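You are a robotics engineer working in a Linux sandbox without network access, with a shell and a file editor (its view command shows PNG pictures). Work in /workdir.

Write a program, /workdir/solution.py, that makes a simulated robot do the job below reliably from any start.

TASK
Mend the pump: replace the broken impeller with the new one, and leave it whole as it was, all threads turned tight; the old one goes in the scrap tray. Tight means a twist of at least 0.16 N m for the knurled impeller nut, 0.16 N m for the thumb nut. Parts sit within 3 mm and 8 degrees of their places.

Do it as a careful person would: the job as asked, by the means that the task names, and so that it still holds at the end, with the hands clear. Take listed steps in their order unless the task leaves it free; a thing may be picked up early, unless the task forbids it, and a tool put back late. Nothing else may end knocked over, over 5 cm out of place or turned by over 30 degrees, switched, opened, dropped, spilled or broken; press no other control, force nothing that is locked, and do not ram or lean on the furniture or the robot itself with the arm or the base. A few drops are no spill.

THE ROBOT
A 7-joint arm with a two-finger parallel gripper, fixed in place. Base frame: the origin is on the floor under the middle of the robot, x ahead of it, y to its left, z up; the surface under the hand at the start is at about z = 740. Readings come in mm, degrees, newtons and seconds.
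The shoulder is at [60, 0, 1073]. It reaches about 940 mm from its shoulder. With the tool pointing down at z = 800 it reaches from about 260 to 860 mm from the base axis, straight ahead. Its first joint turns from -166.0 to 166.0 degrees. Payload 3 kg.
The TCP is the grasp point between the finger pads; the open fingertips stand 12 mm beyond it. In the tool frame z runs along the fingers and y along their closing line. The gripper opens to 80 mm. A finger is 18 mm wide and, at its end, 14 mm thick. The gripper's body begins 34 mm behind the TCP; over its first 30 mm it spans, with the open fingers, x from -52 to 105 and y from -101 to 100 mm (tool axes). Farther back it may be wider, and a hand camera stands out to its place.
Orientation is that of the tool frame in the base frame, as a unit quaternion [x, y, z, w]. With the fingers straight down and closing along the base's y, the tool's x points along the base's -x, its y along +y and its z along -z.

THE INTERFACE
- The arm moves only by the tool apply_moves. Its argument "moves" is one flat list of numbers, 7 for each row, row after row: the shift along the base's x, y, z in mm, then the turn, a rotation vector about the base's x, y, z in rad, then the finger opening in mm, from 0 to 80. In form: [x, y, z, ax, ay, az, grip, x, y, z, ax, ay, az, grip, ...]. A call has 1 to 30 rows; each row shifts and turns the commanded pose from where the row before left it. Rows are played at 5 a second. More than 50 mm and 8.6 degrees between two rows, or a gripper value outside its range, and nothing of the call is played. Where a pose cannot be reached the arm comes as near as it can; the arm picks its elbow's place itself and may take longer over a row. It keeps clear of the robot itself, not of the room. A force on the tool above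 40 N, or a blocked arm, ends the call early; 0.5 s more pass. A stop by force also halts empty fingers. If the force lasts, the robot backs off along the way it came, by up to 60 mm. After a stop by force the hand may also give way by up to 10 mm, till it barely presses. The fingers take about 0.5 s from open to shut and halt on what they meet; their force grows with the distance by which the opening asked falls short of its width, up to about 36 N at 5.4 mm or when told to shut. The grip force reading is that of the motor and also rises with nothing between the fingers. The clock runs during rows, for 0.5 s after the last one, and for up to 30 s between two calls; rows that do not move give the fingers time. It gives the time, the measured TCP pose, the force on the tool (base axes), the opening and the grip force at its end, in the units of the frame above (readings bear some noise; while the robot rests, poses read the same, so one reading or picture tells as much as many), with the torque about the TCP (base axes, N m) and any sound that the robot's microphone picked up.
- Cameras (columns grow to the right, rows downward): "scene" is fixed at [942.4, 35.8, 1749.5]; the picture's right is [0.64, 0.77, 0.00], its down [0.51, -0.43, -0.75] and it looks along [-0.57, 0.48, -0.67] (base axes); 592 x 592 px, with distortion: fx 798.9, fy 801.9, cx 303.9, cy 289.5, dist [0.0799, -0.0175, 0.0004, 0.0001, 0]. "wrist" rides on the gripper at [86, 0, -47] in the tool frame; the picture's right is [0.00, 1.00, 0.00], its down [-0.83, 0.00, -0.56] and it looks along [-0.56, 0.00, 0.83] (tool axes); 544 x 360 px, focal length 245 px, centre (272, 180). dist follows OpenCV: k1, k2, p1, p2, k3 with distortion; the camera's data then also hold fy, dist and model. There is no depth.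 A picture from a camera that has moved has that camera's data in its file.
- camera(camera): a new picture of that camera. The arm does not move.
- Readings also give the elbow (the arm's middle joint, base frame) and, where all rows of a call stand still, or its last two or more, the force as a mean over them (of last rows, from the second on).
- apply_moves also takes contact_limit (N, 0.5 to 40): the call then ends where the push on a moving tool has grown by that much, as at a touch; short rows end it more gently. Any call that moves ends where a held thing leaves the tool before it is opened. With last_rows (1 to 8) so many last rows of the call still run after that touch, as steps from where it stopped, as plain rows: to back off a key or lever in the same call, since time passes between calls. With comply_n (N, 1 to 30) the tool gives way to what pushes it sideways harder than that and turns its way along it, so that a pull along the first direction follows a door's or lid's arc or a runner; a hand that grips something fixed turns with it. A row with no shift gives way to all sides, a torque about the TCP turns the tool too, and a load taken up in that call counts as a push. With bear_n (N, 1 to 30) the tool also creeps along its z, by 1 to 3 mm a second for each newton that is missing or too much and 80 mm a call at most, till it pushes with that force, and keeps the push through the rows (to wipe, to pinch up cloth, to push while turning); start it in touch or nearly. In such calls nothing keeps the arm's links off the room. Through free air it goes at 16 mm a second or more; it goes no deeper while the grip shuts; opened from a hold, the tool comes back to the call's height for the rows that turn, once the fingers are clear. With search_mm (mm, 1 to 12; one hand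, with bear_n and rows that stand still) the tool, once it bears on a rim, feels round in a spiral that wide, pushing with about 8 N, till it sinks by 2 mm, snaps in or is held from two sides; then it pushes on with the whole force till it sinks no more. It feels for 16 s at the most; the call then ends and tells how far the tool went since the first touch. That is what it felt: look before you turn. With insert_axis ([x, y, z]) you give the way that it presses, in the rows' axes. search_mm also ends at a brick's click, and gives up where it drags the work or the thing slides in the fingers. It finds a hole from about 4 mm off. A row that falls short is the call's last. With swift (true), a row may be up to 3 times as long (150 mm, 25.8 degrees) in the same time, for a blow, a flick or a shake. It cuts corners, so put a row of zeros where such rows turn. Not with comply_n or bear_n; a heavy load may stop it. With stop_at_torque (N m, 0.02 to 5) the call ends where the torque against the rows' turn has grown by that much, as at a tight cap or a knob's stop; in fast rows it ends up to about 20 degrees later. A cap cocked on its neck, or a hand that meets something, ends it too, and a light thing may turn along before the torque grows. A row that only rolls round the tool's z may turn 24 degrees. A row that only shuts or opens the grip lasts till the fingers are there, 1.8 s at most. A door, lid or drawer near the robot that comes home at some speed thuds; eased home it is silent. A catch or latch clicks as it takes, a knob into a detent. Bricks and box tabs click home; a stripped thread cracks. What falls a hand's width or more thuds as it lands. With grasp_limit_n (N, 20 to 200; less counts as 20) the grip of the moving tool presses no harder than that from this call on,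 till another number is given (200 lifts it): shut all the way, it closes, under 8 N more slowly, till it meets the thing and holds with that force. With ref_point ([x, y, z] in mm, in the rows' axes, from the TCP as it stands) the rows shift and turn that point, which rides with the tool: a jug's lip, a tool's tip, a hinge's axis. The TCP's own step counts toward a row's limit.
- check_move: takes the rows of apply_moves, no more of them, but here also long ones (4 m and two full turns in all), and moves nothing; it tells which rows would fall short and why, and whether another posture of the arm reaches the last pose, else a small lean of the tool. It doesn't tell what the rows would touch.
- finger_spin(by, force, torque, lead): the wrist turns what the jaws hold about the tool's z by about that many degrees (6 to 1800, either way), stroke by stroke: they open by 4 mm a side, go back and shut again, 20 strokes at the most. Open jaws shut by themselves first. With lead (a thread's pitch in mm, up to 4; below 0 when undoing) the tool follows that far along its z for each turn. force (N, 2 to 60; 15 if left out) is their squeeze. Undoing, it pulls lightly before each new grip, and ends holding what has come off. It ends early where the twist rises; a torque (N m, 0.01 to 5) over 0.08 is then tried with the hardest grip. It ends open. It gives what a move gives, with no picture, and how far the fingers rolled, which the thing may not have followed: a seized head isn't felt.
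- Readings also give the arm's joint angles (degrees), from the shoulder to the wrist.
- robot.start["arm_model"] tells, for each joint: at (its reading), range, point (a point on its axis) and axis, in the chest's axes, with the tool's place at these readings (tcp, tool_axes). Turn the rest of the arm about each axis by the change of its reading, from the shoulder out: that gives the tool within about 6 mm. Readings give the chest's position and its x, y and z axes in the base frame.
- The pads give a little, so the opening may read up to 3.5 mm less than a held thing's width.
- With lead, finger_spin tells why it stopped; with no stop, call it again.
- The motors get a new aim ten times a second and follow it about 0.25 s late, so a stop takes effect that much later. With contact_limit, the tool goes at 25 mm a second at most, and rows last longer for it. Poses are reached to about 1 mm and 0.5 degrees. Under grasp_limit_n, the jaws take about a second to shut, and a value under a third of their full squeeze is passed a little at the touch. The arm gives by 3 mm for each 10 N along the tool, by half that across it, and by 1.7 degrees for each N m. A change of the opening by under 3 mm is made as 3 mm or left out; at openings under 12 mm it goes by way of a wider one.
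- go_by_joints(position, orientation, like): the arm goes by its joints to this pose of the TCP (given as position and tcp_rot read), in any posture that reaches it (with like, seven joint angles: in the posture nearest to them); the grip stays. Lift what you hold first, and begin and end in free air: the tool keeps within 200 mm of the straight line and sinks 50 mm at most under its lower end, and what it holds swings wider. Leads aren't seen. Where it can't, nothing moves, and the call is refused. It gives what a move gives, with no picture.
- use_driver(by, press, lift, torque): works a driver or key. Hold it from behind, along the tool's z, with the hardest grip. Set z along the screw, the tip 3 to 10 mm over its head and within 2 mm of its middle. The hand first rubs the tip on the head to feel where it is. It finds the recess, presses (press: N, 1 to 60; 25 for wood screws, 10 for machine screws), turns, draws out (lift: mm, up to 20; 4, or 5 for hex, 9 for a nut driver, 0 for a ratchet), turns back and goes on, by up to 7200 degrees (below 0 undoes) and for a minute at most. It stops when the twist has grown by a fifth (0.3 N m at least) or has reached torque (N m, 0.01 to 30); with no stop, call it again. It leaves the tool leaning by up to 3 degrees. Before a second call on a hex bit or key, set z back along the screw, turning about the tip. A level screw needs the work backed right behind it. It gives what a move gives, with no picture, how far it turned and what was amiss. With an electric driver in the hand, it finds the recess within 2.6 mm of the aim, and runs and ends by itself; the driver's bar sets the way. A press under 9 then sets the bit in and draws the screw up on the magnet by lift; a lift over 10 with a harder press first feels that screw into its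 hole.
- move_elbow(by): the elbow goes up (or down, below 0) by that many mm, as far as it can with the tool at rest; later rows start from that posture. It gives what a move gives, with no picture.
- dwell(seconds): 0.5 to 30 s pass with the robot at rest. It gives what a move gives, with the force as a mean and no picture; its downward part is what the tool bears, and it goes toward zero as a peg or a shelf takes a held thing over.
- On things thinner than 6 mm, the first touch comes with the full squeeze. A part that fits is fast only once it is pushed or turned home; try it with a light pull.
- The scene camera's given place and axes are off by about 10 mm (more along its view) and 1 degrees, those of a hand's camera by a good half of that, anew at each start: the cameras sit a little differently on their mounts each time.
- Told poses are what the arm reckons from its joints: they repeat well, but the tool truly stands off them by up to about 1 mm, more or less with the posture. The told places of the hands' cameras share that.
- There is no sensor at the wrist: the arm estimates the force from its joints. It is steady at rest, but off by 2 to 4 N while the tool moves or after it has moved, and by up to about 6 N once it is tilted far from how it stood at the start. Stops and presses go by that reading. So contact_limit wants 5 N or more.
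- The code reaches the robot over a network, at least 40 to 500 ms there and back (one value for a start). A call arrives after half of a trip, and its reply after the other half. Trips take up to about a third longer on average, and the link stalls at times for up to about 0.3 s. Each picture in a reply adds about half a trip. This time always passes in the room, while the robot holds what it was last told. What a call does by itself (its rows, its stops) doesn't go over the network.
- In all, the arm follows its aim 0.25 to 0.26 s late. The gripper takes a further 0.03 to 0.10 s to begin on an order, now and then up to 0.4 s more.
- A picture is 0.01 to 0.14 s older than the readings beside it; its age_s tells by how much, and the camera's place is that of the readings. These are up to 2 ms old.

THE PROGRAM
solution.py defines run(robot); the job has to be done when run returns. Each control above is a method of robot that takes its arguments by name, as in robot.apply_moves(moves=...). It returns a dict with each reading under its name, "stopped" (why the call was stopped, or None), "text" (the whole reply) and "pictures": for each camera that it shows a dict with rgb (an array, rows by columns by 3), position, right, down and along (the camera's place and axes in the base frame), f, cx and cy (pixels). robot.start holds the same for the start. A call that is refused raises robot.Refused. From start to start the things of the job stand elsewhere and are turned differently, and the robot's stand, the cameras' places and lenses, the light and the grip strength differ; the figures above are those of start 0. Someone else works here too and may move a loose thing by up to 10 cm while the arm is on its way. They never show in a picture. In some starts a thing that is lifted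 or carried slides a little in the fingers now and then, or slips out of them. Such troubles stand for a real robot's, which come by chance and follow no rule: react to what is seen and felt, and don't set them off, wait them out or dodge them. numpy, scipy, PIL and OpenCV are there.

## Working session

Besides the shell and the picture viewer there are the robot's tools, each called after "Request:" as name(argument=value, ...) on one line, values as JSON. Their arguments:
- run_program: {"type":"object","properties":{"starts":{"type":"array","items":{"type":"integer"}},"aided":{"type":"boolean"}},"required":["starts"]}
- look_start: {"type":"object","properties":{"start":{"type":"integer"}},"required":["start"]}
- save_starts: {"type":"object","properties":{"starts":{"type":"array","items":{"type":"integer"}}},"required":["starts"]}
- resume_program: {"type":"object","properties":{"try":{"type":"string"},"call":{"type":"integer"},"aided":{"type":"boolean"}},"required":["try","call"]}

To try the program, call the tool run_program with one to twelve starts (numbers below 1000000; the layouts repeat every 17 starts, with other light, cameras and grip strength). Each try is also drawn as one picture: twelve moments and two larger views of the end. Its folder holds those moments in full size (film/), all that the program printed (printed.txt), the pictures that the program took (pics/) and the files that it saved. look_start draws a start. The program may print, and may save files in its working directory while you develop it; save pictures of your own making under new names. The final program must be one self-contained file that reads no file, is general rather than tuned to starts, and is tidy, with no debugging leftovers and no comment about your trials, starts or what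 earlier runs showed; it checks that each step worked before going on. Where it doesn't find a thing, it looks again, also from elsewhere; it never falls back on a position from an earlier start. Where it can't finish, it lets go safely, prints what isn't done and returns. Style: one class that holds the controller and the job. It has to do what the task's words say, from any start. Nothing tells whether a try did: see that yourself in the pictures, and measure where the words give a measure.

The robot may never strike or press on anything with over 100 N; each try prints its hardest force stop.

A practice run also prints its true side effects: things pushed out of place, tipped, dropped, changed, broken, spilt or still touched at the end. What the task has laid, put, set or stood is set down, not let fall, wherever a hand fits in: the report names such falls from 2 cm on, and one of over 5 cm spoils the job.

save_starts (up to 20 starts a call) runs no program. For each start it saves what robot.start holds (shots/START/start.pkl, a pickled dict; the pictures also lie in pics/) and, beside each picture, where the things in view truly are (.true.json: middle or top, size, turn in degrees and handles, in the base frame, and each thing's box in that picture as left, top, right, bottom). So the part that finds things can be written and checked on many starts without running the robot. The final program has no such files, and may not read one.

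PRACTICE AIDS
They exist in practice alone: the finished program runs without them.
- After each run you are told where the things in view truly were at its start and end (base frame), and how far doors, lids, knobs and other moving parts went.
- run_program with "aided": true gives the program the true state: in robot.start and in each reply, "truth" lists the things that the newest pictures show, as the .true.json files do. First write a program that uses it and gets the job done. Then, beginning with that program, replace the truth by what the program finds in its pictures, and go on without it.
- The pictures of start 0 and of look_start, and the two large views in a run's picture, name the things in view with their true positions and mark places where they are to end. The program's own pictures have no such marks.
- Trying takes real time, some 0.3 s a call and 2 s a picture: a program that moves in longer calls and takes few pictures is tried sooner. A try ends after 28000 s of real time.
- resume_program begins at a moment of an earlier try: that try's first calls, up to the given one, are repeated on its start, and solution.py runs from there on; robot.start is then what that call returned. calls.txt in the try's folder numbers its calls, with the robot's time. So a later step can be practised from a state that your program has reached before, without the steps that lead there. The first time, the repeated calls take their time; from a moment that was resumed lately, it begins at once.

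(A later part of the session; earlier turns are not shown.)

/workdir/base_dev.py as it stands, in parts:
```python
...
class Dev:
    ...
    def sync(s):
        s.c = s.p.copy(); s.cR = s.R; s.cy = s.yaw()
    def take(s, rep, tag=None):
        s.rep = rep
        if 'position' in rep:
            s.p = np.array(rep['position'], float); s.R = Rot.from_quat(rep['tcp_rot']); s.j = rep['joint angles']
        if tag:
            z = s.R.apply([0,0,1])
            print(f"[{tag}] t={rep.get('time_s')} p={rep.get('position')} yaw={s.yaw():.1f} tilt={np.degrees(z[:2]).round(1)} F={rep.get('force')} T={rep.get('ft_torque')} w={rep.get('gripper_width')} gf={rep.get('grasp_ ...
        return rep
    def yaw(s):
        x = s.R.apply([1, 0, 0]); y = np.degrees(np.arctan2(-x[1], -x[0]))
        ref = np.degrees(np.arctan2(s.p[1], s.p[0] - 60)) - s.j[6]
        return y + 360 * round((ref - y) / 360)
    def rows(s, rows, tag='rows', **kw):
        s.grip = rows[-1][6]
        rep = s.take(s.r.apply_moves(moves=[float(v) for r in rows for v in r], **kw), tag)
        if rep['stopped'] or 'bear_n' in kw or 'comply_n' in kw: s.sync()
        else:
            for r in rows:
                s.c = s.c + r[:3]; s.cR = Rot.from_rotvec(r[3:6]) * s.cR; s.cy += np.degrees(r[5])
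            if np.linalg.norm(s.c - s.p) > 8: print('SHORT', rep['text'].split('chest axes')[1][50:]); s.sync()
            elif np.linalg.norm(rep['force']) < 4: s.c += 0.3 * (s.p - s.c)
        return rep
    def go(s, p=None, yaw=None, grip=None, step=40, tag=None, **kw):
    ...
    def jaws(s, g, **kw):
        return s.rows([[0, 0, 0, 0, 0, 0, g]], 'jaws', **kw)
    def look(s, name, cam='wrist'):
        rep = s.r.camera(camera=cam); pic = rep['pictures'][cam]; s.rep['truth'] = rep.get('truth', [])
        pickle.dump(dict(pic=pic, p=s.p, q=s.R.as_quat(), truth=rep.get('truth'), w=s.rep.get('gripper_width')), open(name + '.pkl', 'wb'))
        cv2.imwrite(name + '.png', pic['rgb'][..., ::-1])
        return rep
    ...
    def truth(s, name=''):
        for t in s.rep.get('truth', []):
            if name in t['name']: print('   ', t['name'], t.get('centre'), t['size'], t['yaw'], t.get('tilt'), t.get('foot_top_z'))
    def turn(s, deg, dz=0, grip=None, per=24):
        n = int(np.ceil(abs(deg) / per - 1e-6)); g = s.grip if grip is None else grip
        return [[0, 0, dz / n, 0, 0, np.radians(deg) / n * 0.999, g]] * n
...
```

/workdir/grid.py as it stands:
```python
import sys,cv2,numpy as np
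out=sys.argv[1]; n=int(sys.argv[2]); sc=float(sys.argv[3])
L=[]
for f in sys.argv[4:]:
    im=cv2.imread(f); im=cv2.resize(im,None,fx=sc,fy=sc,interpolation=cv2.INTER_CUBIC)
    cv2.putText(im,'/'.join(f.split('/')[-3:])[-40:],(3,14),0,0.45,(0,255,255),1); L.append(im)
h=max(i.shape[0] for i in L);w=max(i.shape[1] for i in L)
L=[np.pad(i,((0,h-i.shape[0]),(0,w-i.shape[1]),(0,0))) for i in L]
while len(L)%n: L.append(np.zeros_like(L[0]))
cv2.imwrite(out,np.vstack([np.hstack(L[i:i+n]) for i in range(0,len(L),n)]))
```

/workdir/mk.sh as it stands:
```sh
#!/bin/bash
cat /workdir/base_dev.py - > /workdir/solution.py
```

```bash
cd /workdir; head -36 /workdir/runs/010_start0/printed.txt  | cut -c1-170 | sed 's/tilt=[^]]*]//; s/j3.*j7=[-0-9.]*//'
```

```text
[jaws] t=7.7 p=[152.7, 638.0, 851.8] yaw=119.9  F=[0.4, -3.6, 1.5] T=[0.11, -0.01, -0.07] w=23.8 gf=35.8   
[pull] t=8.5 p=[152.7, 638.0, 851.8] yaw=119.9  F=[1.1, -3.3, -2.2] T=[0.04, 0.39, 0.06] w=23.8 gf=36.5   
[pull] t=9.4 p=[152.7, 638.0, 851.8] yaw=120.0  F=[0.5, -3.0, -8.0] T=[0.19, 0.16, 0.08] w=23.8 gf=35.4   
[pull] t=10.2 p=[152.7, 638.0, 851.8] yaw=120.0  F=[0.3, -2.2, -13.1] T=[0.01, 0.08, 0.02] w=23.8 gf=35.5   
[pull] t=11.1 p=[152.7, 638.0, 851.8] yaw=120.0  F=[0.3, -1.8, -18.6] T=[0.04, 0.17, 0.06] w=23.8 gf=36.3   
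[pull] t=11.9 p=[152.7, 638.0, 852.0] yaw=120.0  F=[0.6, -0.2, -22.6] T=[0.13, 0.15, 0.05] w=23.8 gf=35.6   
SHORT 01, 0.0005, 1.0]]
[pull] t=12.8 p=[152.8, 638.0, 854.3] yaw=120.0  F=[-0.9, -1.2, -24.4] T=[-0.02, 0.09, 0.06] w=23.8 gf=35.7   
[pull] t=13.6 p=[152.9, 637.6, 857.0] yaw=120.0  F=[-0.8, -1.1, -25.6] T=[-0.19, 0.01, -0.01] w=23.8 gf=36.2   
[jaws] t=15.4 p=[153.0, 638.2, 857.5] yaw=120.0  F=[-0.7, 2.5, 0.4] T=[-0.34, -0.18, 0.04] w=35.6 gf=0.1   
[jaws] t=17.3 p=[152.8, 637.9, 859.1] yaw=120.0  F=[-2.8, 3.5, -0.6] T=[-0.24, -0.13, 0.0] w=23.4 gf=35.6   
[tight] t=18.1 p=[152.8, 637.9, 859.1] yaw=118.5  F=[-3.2, 0.7, -0.2] T=[-0.14, 0.02, 0.15] w=23.4 gf=36.0   
[tight] t=19.0 p=[152.8, 637.9, 859.1] yaw=116.7  F=[-4.1, 1.1, 0.3] T=[-0.06, -0.34, 0.31] w=23.4 gf=36.0   
[tight] t=19.8 p=[152.8, 637.6, 859.1] yaw=114.4  F=[-4.0, 0.9, 0.0] T=[-0.23, -0.13, 0.17] w=23.1 gf=36.4   
[tight] t=20.7 p=[152.8, 637.4, 859.2] yaw=112.6  F=[-3.8, -1.5, 0.4] T=[-0.18, -0.11, 0.25] w=23.4 gf=36.2   
[tight] t=21.5 p=[152.8, 637.5, 859.2] yaw=110.5  F=[-4.2, 0.0, 0.8] T=[-0.26, -0.16, 0.29] w=23.1 gf=36.2   
[tight] t=22.4 p=[152.6, 637.6, 859.2] yaw=108.3  F=[-3.5, -1.6, 0.4] T=[-0.07, -0.31, 0.22] w=23.1 gf=36.5   
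[0.0, -4.0, 0.0]
[tight] t=23.5 p=[152.7, 637.7, 859.2] yaw=102.5  F=[-4.0, -0.8, -2.7] T=[-0.11, -0.3, 0.17] w=23.1 gf=35.9   
[tight] t=24.3 p=[153.0, 637.3, 859.4] yaw=96.5  F=[-4.4, 0.5, 0.2] T=[-0.11, -0.15, 0.25] w=23.4 gf=36.0   
[tight] t=25.1 p=[152.9, 637.6, 859.4] yaw=90.8  F=[-3.4, -0.3, -0.1] T=[-0.16, 0.01, 0.31] w=23.8 gf=35.8   
[tight] t=26.0 p=[152.7, 637.5, 859.4] yaw=84.6  F=[-4.3, -0.7, 0.6] T=[-0.27, 0.01, 0.25] w=23.8 gf=35.8   
[0.0, -8.0, 0.0]
[tight] t=27.0 p=[152.7, 637.7, 859.4] yaw=78.4  F=[-4.0, -1.2, 1.3] T=[-0.07, -0.04, 0.07] w=23.8 gf=35.6   
[tight] t=27.9 p=[152.6, 638.2, 859.3] yaw=72.5  F=[-2.2, -2.1, -0.3] T=[0.06, 0.21, 0.17] w=23.8 gf=36.3   
[tight] t=28.7 p=[152.8, 638.7, 859.3] yaw=66.3  F=[-4.8, 0.2, 1.4] T=[0.0, -0.11, 0.33] w=23.4 gf=36.3   
[tight] t=29.7 p=[152.6, 638.5, 859.3] yaw=60.4  F=[-3.7, -1.0, -1.4] T=[-0.11, 0.02, 0.27] w=23.1 gf=36.1   
[0.0, -8.0, 0.0]
[jaws] t=30.9 p=[153.4, 638.6, 859.8] yaw=60.0  F=[0.3, -1.3, -0.3] T=[0.13, -0.02, 0.09] w=36.3 gf=0.0   
[jaws] t=32.0 p=[152.7, 638.9, 859.7] yaw=60.1  F=[-0.9, 1.4, -1.2] T=[-0.05, 0.08, 0.11] w=23.1 gf=35.9   
[loose] t=32.8 p=[152.6, 638.8, 859.7] yaw=61.4  F=[-1.5, 1.9, 0.0] T=[-0.06, 0.1, -0.21] w=23.1 gf=35.9   
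[loose] t=33.6 p=[152.6, 638.7, 859.7] yaw=63.5  F=[-2.1, 1.1, -1.5] T=[0.03, 0.06, -0.26] w=23.1 gf=35.6   
[loose] t=34.5 p=[152.5, 638.6, 859.7] yaw=65.5  F=[-0.5, 2.6, -0.5] T=[-0.11, 0.33, -0.1] w=23.4 gf=36.3   
[loose] t=35.3 p=[152.5, 638.4, 859.7] yaw=67.6  F=[-1.3, 2.1, -1.6] T=[-0.17, 0.2, -0.18] w=23.4 gf=35.5   
[loose] t=36.2 p=[152.5, 638.4, 859.7] yaw=69.2  F=[-1.4, 1.5, -2.0] T=[-0.1, 0.26, -0.19] w=23.4 gf=35.9   
[loose] t=37.0 p=[152.5, 638.6, 859.8] yaw=71.6  F=[-2.3, 2.9, -1.3] T=[-0.19, -0.04, -0.33] w=23.4 gf=36.0   
```

```bash
cd /workdir && python3 - <<'E'
s=open('base_dev.py').read()
s=s.replace("if np.linalg.norm(s.c - s.p) > 8: print('SHORT', rep['text'].split('chest axes')[1][50:]); s.sync()","if np.linalg.norm(s.c - s.p) > 4 and np.linalg.norm(rep['force']) < 4: print('SHORT', rep['text'].split('chest axes')[1][50:]); s.sync()")
a=s.index('            print(f"[{tag}]'); b=s.index('\n',a)
s=s[:a]+"""            print(f"{tag} {rep.get('time_s'):.0f} {rep.get('position')} y{s.yaw():.1f} F{rep.get('force')} Tz{rep['ft_torque'][2]} w{rep.get('gripper_width')}", (rep.get("stopped") or "")[:40], rep.get('sound') or '')"""+s[b:]
s=s.replace("t.get('centre'), t['size'], t['yaw'], t.get('tilt'), t.get('foot_top_z'))","t.get('centre'), t['yaw'], t.get('tilt'))")
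s+='''    def get(s, name):
        return [t for t in s.rep['truth'] if t['name'] == name]
    def fine(s, p, yaw=None):
        p = np.array(p, float); s.go(p, yaw, step=10)
        for i in range(3):
            e = p - s.p
            if np.abs(e).max() < 0.45: break
            s.rows([[*(0.7 * e), 0, 0, 0, s.grip]], None)
'''
open('base_dev.py','w').write(s)
E
sed -n 195,200p runs/009_start0/calls.txt | tr '\n' ';'
./mk.sh <<'E'

def run(robot):
    d = Dev(robot)
    d.go([200,665,808], 90, step=1, contact_limit=6, tag='deep'); d.go(d.c+[0,0,1]); d.jaws(0)
    for k in range(3):
        for i in range(3):
            d.go(d.c+[0,0,8 if i==0 else 4], step=1, tag='lift'); d.look('b%d%d'%(k,i)); d.truth('broken')
        t=d.get('broken impeller')[0]
        if t['centre'][2] > 822: break
        d.go(d.c+[0,0,d.rep['force'][2]/2.5], tag='relax'); d.jaws(36); d.look('c%d'%k); d.truth('broken')
        d.fine([200,665,t['centre'][2]+12]); d.jaws(0)
    d.go([200,665,900], step=5, tag='out'); d.look('a1'); d.truth('broken')
    d.go([395,687,900]); d.look('a2'); d.truth('scrap tray');  d.go([395,687,830]); d.look('a3'); d.truth('scrap tray')
    d.go([395,687,790]); d.go([395,687,755], step=2, contact_limit=6, tag='set'); d.jaws(40); d.go([395,687,900]); d.look('a4'); d.truth('broken')
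    d.go([200,665,900]); d.go([200,665,850], 90, grip=36); d.look('a5'); d.go([200,665,825]); d.look('a6'); d.go([200,665,900])
    d.go([315,517,900], 135); d.go([315,517,810]); d.look('a7'); d.truth('new')
E
```

```text
195 520.2 s apply_moves;196 523.5 s apply_moves;197 523.6 s camera;198 524.7 s apply_moves;199 525.8 s apply_moves;200 525.9 s camera;
```

Request:
resume_program(try="009_start0", call=196, aided=true)

```text
start 0: the program ran to its end; ended at 583 s after 59 calls; force stops 0; side effects: none; picture: runs/011_start0/film.png
truly, at the start (base frame, mm): new impeller middle [315.0, 517.0, 753.0], turned 45.0 degrees; suction plate middle [200.0, 665.0, 815.0], turned 0.0 degrees; strainer cage middle [200.0, 665.0, 831.0], turned 0.0 degrees; thumb nut middle [200.0, 719.0, 845.0], turned 0.0 degrees; thumb nut middle [153.0, 638.0, 845.0], turned 0.0 degrees; thumb nut middle [247.0, 638.0, 845.0], turned 0.0 degrees; scrap top [395.0, 687.0, 744.0], turned -63.0 degrees
truly, at the end (base frame, mm): new impeller middle [315.0, 517.0, 753.0], turned 45.0 degrees; suction plate middle [-240.0, 660.0, 749.0], turned 0.0 degrees; strainer cage middle [-99.0, 641.0, 761.0], turned 0.0 degrees; thumb nut middle [30.0, 540.0, 747.0], turned 179.0 degrees; broken impeller middle [395.0, 688.0, 757.0], turned 0.0 degrees; scrap top [395.0, 687.0, 744.0], turned -63.0 degrees; scrap tray middle [395.0, 687.0, 755.0], turned -63.0 degrees
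2, -1.2, 2.4] Tz-0.04 w36.3 stopped in row 5: the force on the tool  
jaws 527 [199.7, 665.1, 813.0] y89.8 F[-0.8, -1.0, 0.7] Tz-0.08 w22.4  
lift 529 [199.7, 664.8, 813.2] y89.8 F[2.0, 5.0, -15.1] Tz0.03 w22.4  
    broken impeller [200.0, 665.0, 801.0] 0.0 0
lift 531 [199.6, 664.2, 814.9] y89.8 F[0.8, 4.6, -17.4] Tz-0.03 w22.4  
    broken impeller [200.0, 665.0, 801.0] 0.0 0
lift 533 [199.5, 663.8, 820.3] y89.8 F[-0.4, -2.8, -18.1] Tz-0.01 w22.4  
    broken impeller [200.0, 665.0, 803.0] 0.0 0
relax 534 [199.7, 663.8, 820.9] y89.8 F[-1.3, -8.0, -6.0] Tz-0.01 w22.4  
jaws 535 [199.7, 664.0, 821.4] y89.8 F[-1.8, -1.0, 1.7] Tz-0.05 w36.3  
    broken impeller [200.0, 665.0, 803.0] 0.0 0
jaws 537 [199.5, 664.6, 814.8] y89.9 F[-4.0, -3.5, 2.8] Tz0.07 w22.4  
lift 540 [199.5, 665.0, 815.6] y89.8 F[-3.9, -1.8, -18.1] Tz0.1 w22.4  
    broken impeller [200.0, 665.0, 804.0] 0.0 1
lift 541 [199.7, 665.0, 819.4] y89.8 F[-4.5, -1.8, -18.2] Tz0.04 w22.4  
    broken impeller [200.0, 665.0, 806.0] 0.0 1
lift 543 [199.9, 665.1, 824.4] y89.8 F[-2.1, 0.4, -19.5] Tz-0.05 w22.4  
    broken impeller [200.0, 665.0, 809.0] 0.0 0
relax 544 [199.9, 665.1, 824.4] y89.8 F[-2.9, -6.2, -5.2] Tz-0.07 w22.4  
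jaws 545 [199.8, 665.5, 825.2] y89.8 F[-1.0, 0.5, 0.6] Tz-0.07 w36.3  
    broken impeller [200.0, 665.0, 809.0] 0.0 0
jaws 547 [199.8, 665.5, 820.7] y89.8 F[-4.4, -0.7, 1.0] Tz0.09 w22.4  
lift 550 [199.8, 665.4, 820.7] y89.8 F[-1.8, 6.0, -13.8] Tz0.09 w22.4  
    broken impeller [200.0, 665.0, 809.0] 0.0 0
lift 551 [199.7, 664.3, 823.0] y89.8 F[-2.2, 3.7, -18.0] Tz0.01 w22.4  
    broken impeller [200.0, 665.0, 810.0] 0.0 1
lift 553 [199.4, 663.6, 826.8] y90.0 F[-1.0, 3.0, -19.8] Tz0.09 w22.4  
    broken impeller [200.0, 665.0, 810.0] 0.0 1
relax 554 [199.4, 663.7, 826.9] y89.8 F[-2.1, -7.6, -5.9] Tz0.05 w22.4  
jaws 556 [199.4, 663.8, 827.1] y89.8 F[-0.6, -0.5, -0.9] Tz0.01 w36.3  
    broken impeller [200.0, 665.0, 810.0] 0.0 1
jaws 560 [199.2, 664.8, 822.0] y89.8 F[0.6, 0.4, 2.2] Tz0.1 w22.4  
out 564 [199.9, 664.9, 900.4] y89.9 F[-0.8, -1.4, -4.6] Tz-0.13 w22.4  
    broken impeller [201.0, 666.0, 882.0] 0.0 0
    scrap tray [395.0, 687.0, 755.0] -63.0 0
    scrap tray [395.0, 687.0, 755.0] -63.0 0
set 572 [394.8, 687.7, 775.7] y89.8 F[-0.5, -1.3, 2.8] Tz0.01 w22.4 stopped in row 11: the force on the tool 
jaws 573 [394.3, 686.8, 775.8] y89.8 F[-0.5, 0.8, 1.6] Tz-0.04 w40.3  
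    broken impeller [395.0, 688.0, 757.0] 0.0 0
    new impeller [315.0, 517.0, 753.0] 45.0 0
```

```bash
cd /workdir; tail -1 runs/011_start0/calls.txt; head -12 /workdir/runs/011_start0/printed.txt  | cut -c1-200;  python3 grid.py v/a.png 3 1.1 runs/011_start0/a[1-7].png runs/011_start0/c0.png runs/011_start0/b02.png
```

```text
255 582.5 s camera
deep 525 [200.1, 665.1, 811.8] y89.9 F[-0.2, -1.2, 2.4] Tz-0.04 w36.3 stopped in row 5: the force on the tool  
jaws 527 [199.7, 665.1, 813.0] y89.8 F[-0.8, -1.0, 0.7] Tz-0.08 w22.4  
lift 529 [199.7, 664.8, 813.2] y89.8 F[2.0, 5.0, -15.1] Tz0.03 w22.4  
    broken impeller [200.0, 665.0, 801.0] 0.0 0
lift 531 [199.6, 664.2, 814.9] y89.8 F[0.8, 4.6, -17.4] Tz-0.03 w22.4  
    broken impeller [200.0, 665.0, 801.0] 0.0 0
lift 533 [199.5, 663.8, 820.3] y89.8 F[-0.4, -2.8, -18.1] Tz-0.01 w22.4  
    broken impeller [200.0, 665.0, 803.0] 0.0 0
relax 534 [199.7, 663.8, 820.9] y89.8 F[-1.3, -8.0, -6.0] Tz-0.01 w22.4  
jaws 535 [199.7, 664.0, 821.4] y89.8 F[-1.8, -1.0, 1.7] Tz-0.05 w36.3  
    broken impeller [200.0, 665.0, 803.0] 0.0 0
jaws 537 [199.5, 664.6, 814.8] y89.9 F[-4.0, -3.5, 2.8] Tz0.07 w22.4  
```

View /workdir/v/a.png

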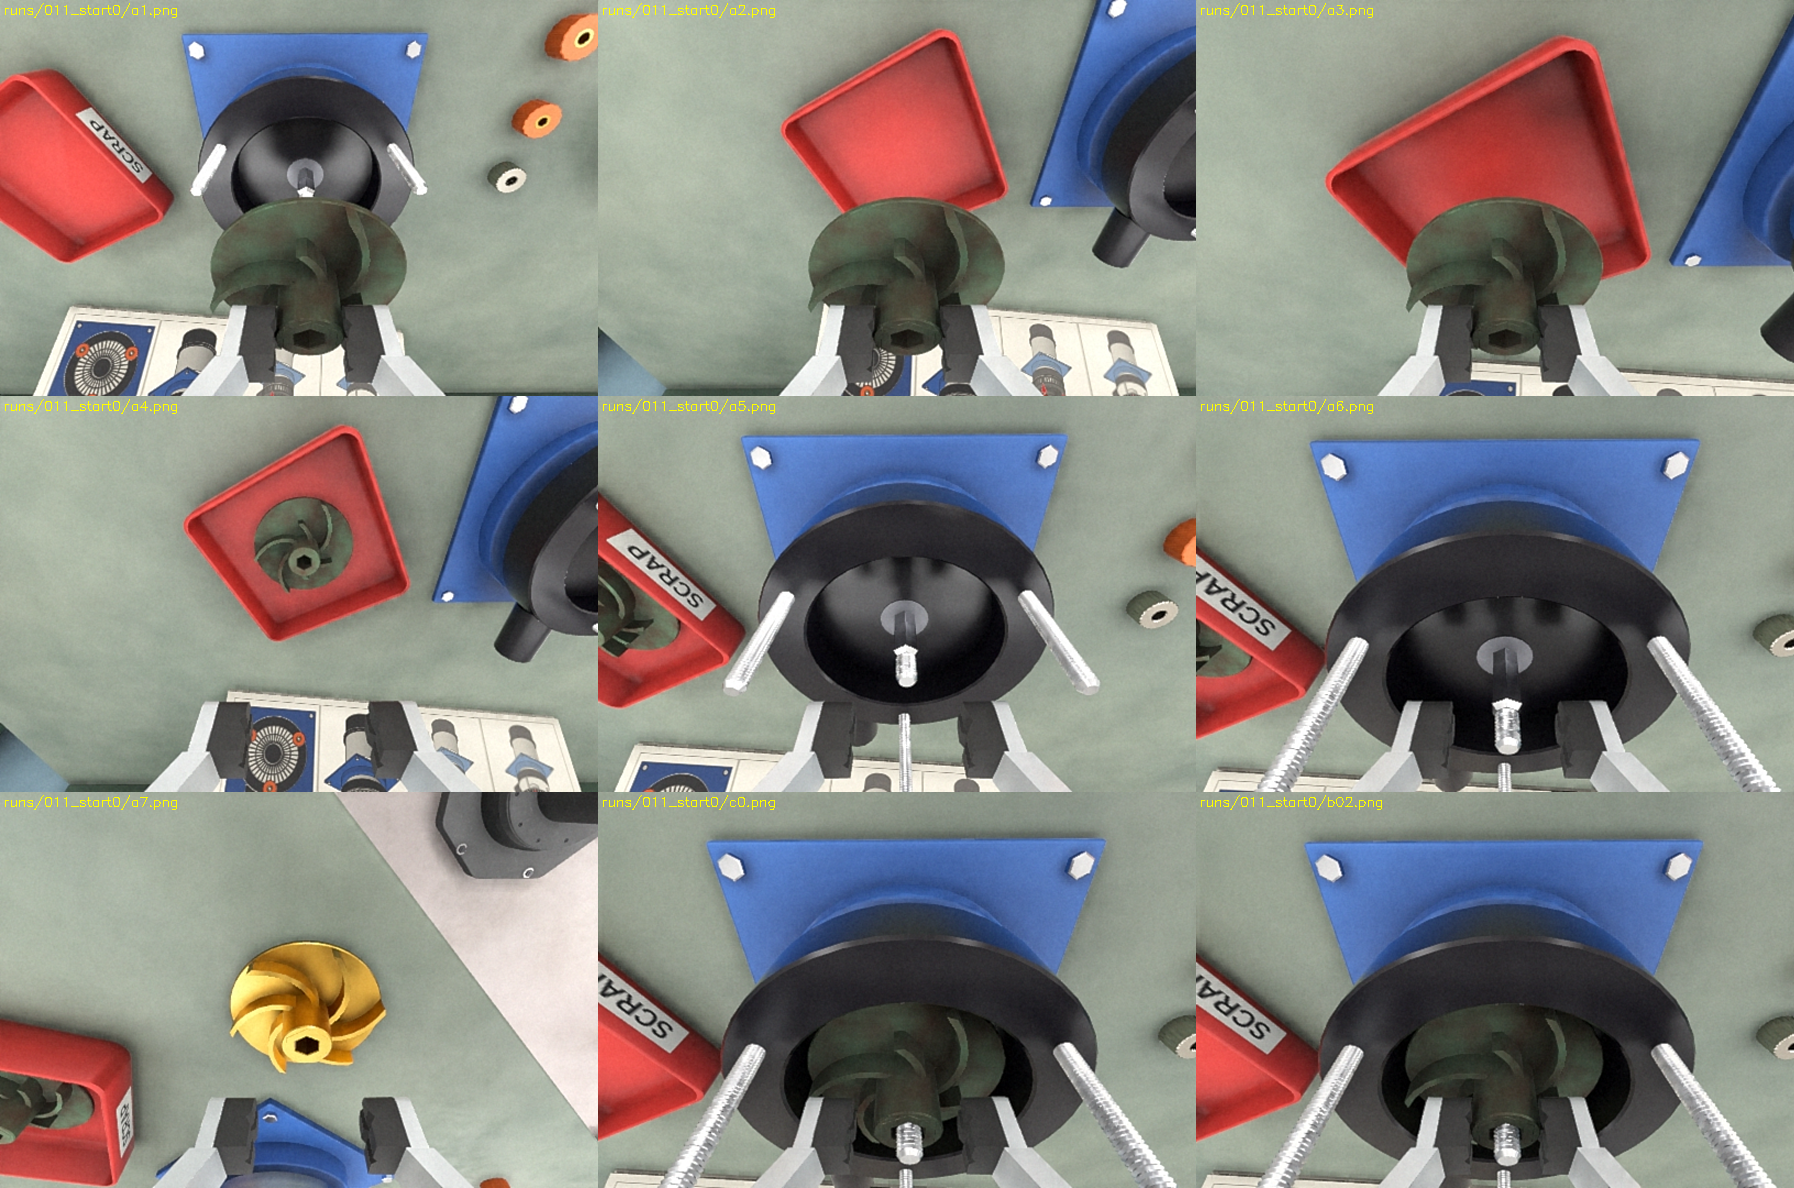

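```bash
cd /workdir && cat >> base_dev.py <<'E'
    def pick(s, name, dz, yaw, op, near=None):
        s.go([*s.c[:2], 900])
        ts = s.get(name); t = min(ts, key=lambda t: np.linalg.norm(np.array(t['centre'][:2]) - (near if near is not None else s.c[:2])))
        c = np.array(t['centre'], float); s.go([*c[:2], 900], yaw, grip=op); s.go(c + [0, 0, dz + 40]); s.look('p%d' % s.rep['time_s']); s.truth(name)
        c = np.array(min(s.get(name), key=lambda t: np.linalg.norm(np.array(t['centre']) - c))['centre'], float)
        s.fine(c + [0, 0, dz]); s.jaws(0); s.look('g%d' % s.rep['time_s']); s.go([*c[:2], 900], step=25)
    def held(s, name):
        s.look('h%d' % s.rep['time_s'])
        t = min(s.get(name), key=lambda t: np.linalg.norm(np.array(t['centre']) - s.p)); print('held', np.array(t['centre']) - s.p, t['yaw'], t['tilt'])
        return np.array(t['centre']) - s.p
    def screw(s, name, op, n):
        for i in range(n):
            s.rows([[0,0,0,0,0,0,0]] + s.turn(-192, -192/360, 0), 'fwd')
            if i in (1,):
                s.rows([[0,0,5,0,0,0,0],[0,0,0,0,0,0,0]], 'pull'); s.rows([[0,0,-5,0,0,0,0]], None)
            s.rows([[0,0,0,0,0,0,op]] + s.turn(192, 0, op), None)
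            if i % 2 == 0 or i > n - 4:
                s.look('s%d' % s.rep['time_s']); t = min(s.get(name), key=lambda t: np.linalg.norm(np.array(t['centre']) - s.p)); print('    ', t['centre'], t['yaw'], t['tilt'])
E
./mk.sh <<'E'

def run(robot):
    d = Dev(robot); d.look('a0')
    d.pick('new impeller', 12.5, 135, 36)
    d.go([200,665,900], 90); d.go([200,665,865]); o=d.held('new impeller')
    d.fine([200-o[0],665-o[1],858])
    for z in (845,835,825,815,808):
        d.go([*d.c[:2],z], step=2, contact_limit=12, tag='in'); d.look('i%d'%z); d.truth('new')
        if d.rep['stopped']: break
    d.go(d.c+[0,0,-8], step=2, tag='push'); d.look('a1'); d.truth('new')
    d.go(d.c+[0,0,-8], step=2, tag='push'); d.look('a2'); d.truth('new')
    d.go(d.c+[0,0,d.rep['force'][2]/2.5]); d.jaws(36); d.go([200,665,900]); d.look('a3'); d.truth('new')
E
```

```text
(no output)
```

Request:
resume_program(try="011_start0", call=254, aided=true)

```text
start 0: the program ran to its end; ended at 619 s after 34 calls; force stops 0; side effects: none; picture: runs/012_start0/film.png
truly, at the start (base frame, mm): new impeller middle [315.0, 517.0, 753.0], turned 45.0 degrees; suction plate middle [200.0, 665.0, 815.0], turned 0.0 degrees; strainer cage middle [200.0, 665.0, 831.0], turned 0.0 degrees; thumb nut middle [200.0, 719.0, 845.0], turned 0.0 degrees; thumb nut middle [153.0, 638.0, 845.0], turned 0.0 degrees; thumb nut middle [247.0, 638.0, 845.0], turned 0.0 degrees; scrap top [395.0, 687.0, 744.0], turned -63.0 degrees
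truly, at the end (base frame, mm): new impeller middle [309.0, 508.0, 753.0], turned 45.0 degrees; suction plate middle [-240.0, 660.0, 749.0], turned 0.0 degrees; strainer cage middle [-99.0, 641.0, 761.0], turned 0.0 degrees; knurled impeller nut middle [31.0, 690.0, 747.0], turned 15.0 degrees; thumb nut middle [30.0, 641.0, 747.0], turned 21.0 degrees; thumb nut middle [30.0, 540.0, 747.0], turned 179.0 degrees; thumb nut middle [31.0, 590.0, 747.0], turned 15.0 degrees; broken impeller middle [396.0, 688.0, 757.0], turned 0.0 degrees; scrap top [395.0, 687.0, 744.0], turned -63.0 degrees; scrap tray middle [395.0, 687.0, 755.0], turned -63.0 degrees; leaflet middle [288.0, 994.0, 873.0], turned -8.0 degrees
    new impeller [315.0, 517.0, 753.0] 45.0 0
jaws 588 [314.7, 517.1, 765.4] y135.0 F[-1.8, 0.1, 3.7] Tz0.03 w22.4  
held [ 109.3 -156.9 -111.8] 45.0 0
SHORT 0]]
SHORT 0.0, 1.0]]
SHORT 0]]
SHORT 0]]
in 602 [97.8, 806.0, 844.5] y89.9 F[-1.4, 0.5, 2.6] Tz0.05 w0.0  
    new impeller [309.0, 508.0, 753.0] 45.0 0
in 604 [98.3, 805.5, 835.1] y89.9 F[0.5, -1.5, 1.5] Tz0.01 w0.0  
    new impeller [309.0, 508.0, 753.0] 45.0 0
in 606 [98.1, 804.9, 825.3] y89.9 F[1.2, 0.2, 1.3] Tz0.0 w0.0  
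    new impeller [309.0, 508.0, 753.0] 45.0 0
in 608 [98.1, 804.3, 814.5] y89.9 F[0.2, 0.9, 0.1] Tz0.03 w0.0  
    new impeller [309.0, 508.0, 753.0] 45.0 0
in 610 [98.0, 803.8, 807.5] y89.9 F[-0.9, 0.4, 0.0] Tz0.07 w0.0  
    new impeller [309.0, 508.0, 753.0] 45.0 0
push 612 [98.3, 803.9, 802.0] y89.9 F[-0.8, 1.3, -1.6] Tz0.03 w0.0  
    new impeller [309.0, 508.0, 753.0] 45.0 0
push 614 [98.0, 803.4, 794.2] y89.9 F[0.0, 0.0, 1.0] Tz-0.04 w0.0  
    new impeller [309.0, 508.0, 753.0] 45.0 0
jaws 616 [98.0, 803.3, 794.0] y89.9 F[0.1, 0.0, 0.7] Tz-0.03 w36.0  
    new impeller [309.0, 508.0, 753.0] 45.0 0
```

```bash
cd /workdir && sed -n 255,270p runs/012_start0/calls.txt | tr '\n' ';'; python3 - <<'E'
s=open('base_dev.py').read()
s=s.replace("s.go([*c[:2], 900], step=25)\n","""s.go([*c[:2], 900], step=25, tag='up')
        if s.rep['gripper_width'] < 5:
            print(s.rep['stopped']); s.jaws(op); s.go([*c[:2], 850]); s.look('x%d' % s.rep['time_s']); s.truth(name); s.pick(name, dz, yaw, op, c[:2])
""")
s=s.replace("        if tag:\n","        if tag or 'left the' in (rep.get('stopped') or ''):\n")
open('base_dev.py','w').write(s)
t=open('solution.py').read()
open('solution.py','w').write(s+t[t.index('\ndef run('):])
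E
```

```text
255 581.8 s camera;256 583.1 s apply_moves;257 584.0 s apply_moves;258 585.2 s apply_moves;259 585.4 s camera;260 586.9 s apply_moves;261 587.9 s apply_moves;262 588.1 s camera;263 590.0 s apply_moves;264 591.8 s apply_moves;265 592.8 s apply_moves;266 592.9 s camera;267 597.4 s apply_moves;268 598.3 s apply_moves;269 599.1 s apply_moves;270 600.0 s apply_moves;
```

Request:
resume_program(try="011_start0", call=254, aided=true)

```text
start 0: the program ran to its end; ended at 612 s after 32 calls; force stops 0; side effects: none; picture: runs/013_start0/film.png
truly, at the start (base frame, mm): new impeller middle [315.0, 517.0, 753.0], turned 45.0 degrees; suction plate middle [200.0, 665.0, 815.0], turned 0.0 degrees; strainer cage middle [200.0, 665.0, 831.0], turned 0.0 degrees; thumb nut middle [200.0, 719.0, 845.0], turned 0.0 degrees; thumb nut middle [153.0, 638.0, 845.0], turned 0.0 degrees; thumb nut middle [247.0, 638.0, 845.0], turned 0.0 degrees; scrap top [395.0, 687.0, 744.0], turned -63.0 degrees
truly, at the end (base frame, mm): new impeller middle [200.0, 665.0, 810.0], turned 0.0 degrees; suction plate middle [-240.0, 660.0, 749.0], turned 0.0 degrees; strainer cage middle [-99.0, 641.0, 761.0], turned 0.0 degrees; knurled impeller nut middle [31.0, 690.0, 747.0], turned 15.0 degrees; thumb nut middle [30.0, 641.0, 747.0], turned 21.0 degrees; thumb nut middle [30.0, 540.0, 747.0], turned 179.0 degrees; thumb nut middle [31.0, 590.0, 747.0], turned 15.0 degrees; broken impeller middle [396.0, 688.0, 757.0], turned 0.0 degrees; scrap top [395.0, 687.0, 744.0], turned -63.0 degrees; scrap tray middle [395.0, 687.0, 755.0], turned -63.0 degrees; leaflet middle [288.0, 994.0, 873.0], turned -8.0 degrees
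    new impeller [315.0, 517.0, 753.0] 45.0 0
jaws 588 [314.7, 517.1, 765.4] y135.0 F[-1.8, 0.1, 3.7] Tz0.03 w22.4  
up 590 [314.6, 517.4, 899.6] y135.0 F[1.2, 0.0, -3.4] Tz0.04 w22.4  
held [  0.4   0.4 -12.5] 1.0 0
in 598 [199.7, 664.7, 844.6] y90.2 F[-1.3, -0.8, 2.2] Tz0.03 w22.4  
    new impeller [200.0, 665.0, 833.0] 1.0 0
in 600 [199.5, 664.4, 834.9] y90.2 F[-1.7, -0.1, 0.3] Tz0.06 w22.4  
    new impeller [200.0, 665.0, 823.0] 1.0 0
in 602 [199.6, 664.9, 829.8] y90.2 F[-2.6, -2.0, 9.6] Tz0.02 w22.4  
    new impeller [200.0, 665.0, 818.0] 1.0 0
in 605 [199.4, 665.6, 826.0] y90.2 F[0.3, -1.2, 1.8] Tz-0.05 w22.4 stopped in row 5: the force on the tool  
    new impeller [200.0, 665.0, 814.0] 0.0 3
push 606 [199.4, 665.7, 826.0] y90.2 F[-0.5, -2.1, 14.3] Tz0.01 w22.4  
    new impeller [200.0, 665.0, 814.0] 0.0 3
push 608 [199.3, 665.4, 822.4] y90.2 F[-1.9, -6.6, 23.0] Tz0.0 w22.4  
    new impeller [200.0, 665.0, 810.0] 0.0 3
jaws 610 [199.3, 665.4, 822.5] y90.2 F[-0.5, -0.2, 1.8] Tz0.06 w36.6  
    new impeller [200.0, 665.0, 810.0] 0.0 3
```

```bash
cd /workdir && tail -8 runs/013_start0/calls.txt | tr '\n' ';'; ./mk.sh <<'E'

def run(robot):
    d = Dev(robot); d.grip=36
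    d.fine([200,665,823]); d.jaws(0); d.look('a'); d.truth('new')
    for i in range(9):
        F=np.array(d.rep['force'])
        lat = np.clip(F[:2]/8,-1,1) if i else np.zeros(2)
        d.go(d.c+[*lat,-6 if i==0 else -2.5], step=1.5, tag='push'); d.look('a%d'%i); d.truth('new')
        if d.rep['force'][2] > 31: break
    d.go(d.c+[0,0,d.rep['force'][2]/2.5], tag='relax'); d.jaws(36); d.go([200,665,850]); d.look('b'); d.truth('new')
E
```

```text
279 606.4 s apply_moves;280 606.5 s camera;281 608.0 s apply_moves;282 608.1 s camera;283 609.0 s apply_moves;284 610.5 s apply_moves;285 611.6 s apply_moves;286 611.7 s camera;
```

Request:
resume_program(try="013_start0", call=284, aided=true)

```text
start 0: the program ran to its end; ended at 630 s after 28 calls; force stops 0; side effects: none; picture: runs/014_start0/film.png
truly, at the start (base frame, mm): new impeller middle [315.0, 517.0, 753.0], turned 45.0 degrees; suction plate middle [200.0, 665.0, 815.0], turned 0.0 degrees; strainer cage middle [200.0, 665.0, 831.0], turned 0.0 degrees; thumb nut middle [200.0, 719.0, 845.0], turned 0.0 degrees; thumb nut middle [153.0, 638.0, 845.0], turned 0.0 degrees; thumb nut middle [247.0, 638.0, 845.0], turned 0.0 degrees; scrap top [395.0, 687.0, 744.0], turned -63.0 degrees
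truly, at the end (base frame, mm): new impeller middle [200.0, 665.0, 801.0], turned 0.0 degrees; suction plate middle [-240.0, 660.0, 749.0], turned 0.0 degrees; strainer cage middle [-99.0, 641.0, 761.0], turned 0.0 degrees; knurled impeller nut middle [31.0, 690.0, 747.0], turned 15.0 degrees; thumb nut middle [30.0, 641.0, 747.0], turned 21.0 degrees; thumb nut middle [30.0, 540.0, 747.0], turned 179.0 degrees; thumb nut middle [31.0, 590.0, 747.0], turned 15.0 degrees; broken impeller middle [396.0, 688.0, 757.0], turned 0.0 degrees; scrap top [395.0, 687.0, 744.0], turned -63.0 degrees; scrap tray middle [395.0, 687.0, 755.0], turned -63.0 degrees; leaflet middle [288.0, 994.0, 873.0], turned -8.0 degrees
jaws 615 [199.6, 664.8, 822.0] y90.2 F[-3.4, -0.8, 1.2] Tz0.09 w22.4  
    new impeller [200.0, 665.0, 810.0] 0.0 2
push 617 [199.6, 664.8, 822.0] y90.2 F[-4.8, -4.1, 12.1] Tz0.07 w22.4  
    new impeller [200.0, 665.0, 810.0] 0.0 2
push 618 [199.6, 664.9, 821.8] y90.1 F[-3.5, -2.9, 14.9] Tz0.06 w22.4  
    new impeller [200.0, 665.0, 810.0] 0.0 2
push 619 [199.6, 665.0, 819.5] y90.2 F[-4.5, -4.2, 18.4] Tz0.05 w22.4  
    new impeller [200.0, 665.0, 808.0] 0.0 2
push 620 [199.6, 665.0, 817.7] y90.1 F[-2.5, -1.9, 18.4] Tz-0.09 w22.4  
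    new impeller [200.0, 665.0, 806.0] 0.0 1
push 622 [199.4, 664.9, 815.1] y90.1 F[-3.0, -1.8, 17.9] Tz-0.03 w22.4  
    new impeller [200.0, 665.0, 804.0] 0.0 2
push 623 [199.4, 664.9, 813.0] y90.0 F[-1.7, 1.3, 18.0] Tz-0.02 w22.4  
    new impeller [200.0, 665.0, 802.0] 0.0 1
push 624 [199.6, 665.0, 812.1] y90.0 F[-1.5, -0.9, 21.7] Tz0.05 w22.4  
    new impeller [200.0, 665.0, 801.0] 0.0 1
push 626 [199.6, 664.9, 812.1] y90.0 F[-1.7, -2.9, 25.8] Tz0.07 w22.4  
    new impeller [200.0, 665.0, 801.0] 0.0 1
push 627 [199.6, 664.9, 812.0] y90.0 F[-0.9, -3.1, 30.5] Tz0.09 w22.4  
    new impeller [200.0, 665.0, 801.0] 0.0 1
relax 628 [199.6, 664.9, 812.0] y90.0 F[1.0, 8.2, 7.2] Tz0.08 w22.4  
jaws 629 [199.7, 664.9, 812.0] y90.0 F[-0.9, 1.7, 2.3] Tz0.12 w36.6  
    new impeller [200.0, 665.0, 801.0] 0.0 1
```

```bash
cd /workdir && tail -4 runs/014_start0/calls.txt | tr '\n' ';'; ./mk.sh <<'E'

def run(robot):
    d = Dev(robot); d.grip=36
    def trial(name, yaw, off, rows, **kw):
        d.go([200,665,860], grip=36); d.go([200,665,860], yaw); d.fine([200+off[0],665+off[1],814]); d.fine([200+off[0],665+off[1],812.6]); d.jaws(0); p0=d.p.copy(); w=d.rep['gripper_width']
        d.rows(rows, None, **kw); d.look('a'); z=d.get('new impeller')[0]['centre'][2]
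        print(name, 'p0', p0, w, 'tcp+', round(d.p[2]-p0[2],1), 'imp+', z-800.5, 'slip', round(d.p[2]-p0[2]-z+800.5,1), d.rep['force'], (d.rep['stopped'] or '')[:30])
        d.rows([[0,0,d.rep['force'][2]/2.5,0,0,0,0]], None); d.rows([[0,0,0,0,0,0,36]], None); d.sync()
        d.fine([200,665,z+13]); d.rows([[0,0,0,0,0,0,0]], None); d.go([200,665,800.5], step=2); 
        d.rows([[0,0,d.rep['force'][2]/2.5,0,0,0,0]], None); d.rows([[0,0,0,0,0,0,36]], None); print('   seat', d.p); d.sync()
    up=lambda dz,n,x=0,y=0,a=0:[[x,y,dz,0,0,a,0]]*n
    trial('slow',90,(0,0),up(1,22))
    trial('fast',90,(0,0),up(5.5,4))
    trial('ff+',90,(0,0),up(1,7,0.03,0.15)+up(1,15))
    trial('ff-',90,(0,0),up(1,7,-0.03,-0.15)+up(1,15))
    trial('wig',90,(0,0),[[0.8*np.cos(i*np.pi/2),0.8*np.sin(i*np.pi/2),1,0,0,0,0] for i in range(22)])
    trial('y150',150,(0,0),up(1,22))
    trial('y30',30,(0,0),up(1,22))
    trial('comply',90,(0,0),up(2,11),comply_n=1)
    trial('swift',90,(0,0),up(22,1))
E
```

```text
309 627.8 s apply_moves;310 629.2 s apply_moves;311 630.2 s apply_moves;312 630.4 s camera;
```

Request:
resume_program(try="014_start0", call=311, aided=true)

```text
start 0: the program ran to its end; ended at 841 s after 173 calls; force stops 2, the hardest at 47 N; side effects: rw impeller is still touched; picture: runs/015_start0/film.png
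truly, at the start (base frame, mm): new impeller middle [315.0, 517.0, 753.0], turned 45.0 degrees; suction plate middle [200.0, 665.0, 815.0], turned 0.0 degrees; strainer cage middle [200.0, 665.0, 831.0], turned 0.0 degrees; thumb nut middle [200.0, 719.0, 845.0], turned 0.0 degrees; thumb nut middle [153.0, 638.0, 845.0], turned 0.0 degrees; thumb nut middle [247.0, 638.0, 845.0], turned 0.0 degrees; scrap top [395.0, 687.0, 744.0], turned -63.0 degrees
truly, at the end (base frame, mm): new impeller middle [200.0, 665.0, 800.0], turned 0.0 degrees; suction plate middle [-240.0, 660.0, 749.0], turned 0.0 degrees; strainer cage middle [-99.0, 641.0, 761.0], turned 0.0 degrees; knurled impeller nut middle [31.0, 690.0, 747.0], turned 15.0 degrees; thumb nut middle [30.0, 641.0, 747.0], turned 21.0 degrees; thumb nut middle [30.0, 540.0, 747.0], turned 179.0 degrees; thumb nut middle [31.0, 590.0, 747.0], turned 15.0 degrees; broken impeller middle [396.0, 688.0, 757.0], turned 0.0 degrees; scrap top [395.0, 687.0, 744.0], turned -63.0 degrees; scrap tray middle [395.0, 687.0, 755.0], turned -63.0 degrees; leaflet middle [288.0, 994.0, 873.0], turned -8.0 degrees
jaws 639 [199.4, 664.9, 812.7] y90.1 F[-2.6, -2.0, 2.2] Tz-0.08 w22.4  
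slow p0 [199.4 664.9 812.7] 22.4 tcp+ 19.9 imp+ 0.5 slip 19.4 [-4.0, -0.3, -9.3] 
   seat [199.7 665.9 811.6]
SHORT 0]]
jaws 666 [199.3, 664.9, 812.8] y89.7 F[-2.1, 1.3, -0.1] Tz0.14 w22.4  
fast p0 [199.3 664.9 812.8] 22.4 tcp+ 20.0 imp+ 1.5 slip 18.5 [-1.2, -1.5, -6.6] 
   seat [199.  665.5 811.7]
jaws 686 [199.4, 665.0, 812.2] y90.2 F[-3.3, 0.0, 3.3] Tz0.03 w22.4  
ff+ p0 [199.4 665.  812.2] 22.4 tcp+ 21.0 imp+ 0.5 slip 20.5 [-2.5, 2.2, -10.1] 
   seat [199.7 665.7 811.7]
jaws 711 [199.5, 665.1, 812.4] y89.7 F[1.7, 0.9, 1.1] Tz0.07 w22.4  
ff- p0 [199.5 665.1 812.4] 22.4 tcp+ 20.3 imp+ 0.5 slip 19.8 [-1.8, -4.3, -4.2] stopped in row 22: the force o
   seat [199.8 665.6 811.8]
jaws 731 [199.8, 664.8, 812.1] y89.8 F[-1.9, 1.4, 1.4] Tz0.07 w22.4  
wig p0 [199.8 664.8 812.1] 22.4 tcp+ 20.6 imp+ 0.5 slip 20.1 [-4.5, -1.7, -9.6] 
SHORT 0.0, 1.0]]
stops so far: 1, the hardest at 42 N
   seat [199.5 665.8 811.5]
jaws 754 [200.3, 665.0, 812.6] y149.9 F[0.5, -0.1, 0.5] Tz0.04 w22.4  
y150 p0 [200.3 665.  812.6] 22.4 tcp+ 11.9 imp+ 0.5 slip 11.4 [0.9, 4.5, -20.3] 
   seat [200.3 666.  811.8]
jaws 782 [199.9, 665.5, 812.4] y30.0 F[-2.0, 2.2, 4.7] Tz0.01 w22.4  
y30 p0 [199.9 665.5 812.4] 22.4 tcp+ 11.9 imp+ 0.5 slip 11.4 [-3.0, 5.8, -19.0] 
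   seat [200.4 665.6 811.8]
jaws 806 [199.7, 664.8, 812.4] y89.9 F[-0.9, -1.1, 1.3] Tz0.02 w22.4  
comply p0 [199.7 664.8 812.4] 22.4 tcp+ 20.6 imp+ 0.5 slip 20.1 [-1.8, -6.8, -4.5] stopped in row 11: the force o
   seat [199.6 666.  811.9]
jaws 830 [199.5, 665.1, 812.5] y90.1 F[-4.3, -0.9, 1.2] Tz0.01 w22.4  
swift p0 [199.5 665.1 812.5] 22.4 tcp+ 12.7 imp+ 1.5 slip 11.2 [0.3, -3.6, -14.4] 
   seat [200.1 665.6 811.6]
```

```bash
cd /workdir; grep -v '^jaws' runs/015_start0/printed.txt
```

```text
slow p0 [199.4 664.9 812.7] 22.4 tcp+ 19.9 imp+ 0.5 slip 19.4 [-4.0, -0.3, -9.3] 
   seat [199.7 665.9 811.6]
SHORT 0]]
fast p0 [199.3 664.9 812.8] 22.4 tcp+ 20.0 imp+ 1.5 slip 18.5 [-1.2, -1.5, -6.6] 
   seat [199.  665.5 811.7]
ff+ p0 [199.4 665.  812.2] 22.4 tcp+ 21.0 imp+ 0.5 slip 20.5 [-2.5, 2.2, -10.1] 
   seat [199.7 665.7 811.7]
ff- p0 [199.5 665.1 812.4] 22.4 tcp+ 20.3 imp+ 0.5 slip 19.8 [-1.8, -4.3, -4.2] stopped in row 22: the force o
   seat [199.8 665.6 811.8]
wig p0 [199.8 664.8 812.1] 22.4 tcp+ 20.6 imp+ 0.5 slip 20.1 [-4.5, -1.7, -9.6] 
SHORT 0.0, 1.0]]
stops so far: 1, the hardest at 42 N
   seat [199.5 665.8 811.5]
y150 p0 [200.3 665.  812.6] 22.4 tcp+ 11.9 imp+ 0.5 slip 11.4 [0.9, 4.5, -20.3] 
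   seat [200.3 666.  811.8]
y30 p0 [199.9 665.5 812.4] 22.4 tcp+ 11.9 imp+ 0.5 slip 11.4 [-3.0, 5.8, -19.0] 
   seat [200.4 665.6 811.8]
comply p0 [199.7 664.8 812.4] 22.4 tcp+ 20.6 imp+ 0.5 slip 20.1 [-1.8, -6.8, -4.5] stopped in row 11: the force o
   seat [199.6 666.  811.9]
swift p0 [199.5 665.1 812.5] 22.4 tcp+ 12.7 imp+ 1.5 slip 11.2 [0.3, -3.6, -14.4] 
   seat [200.1 665.6 811.6]
```

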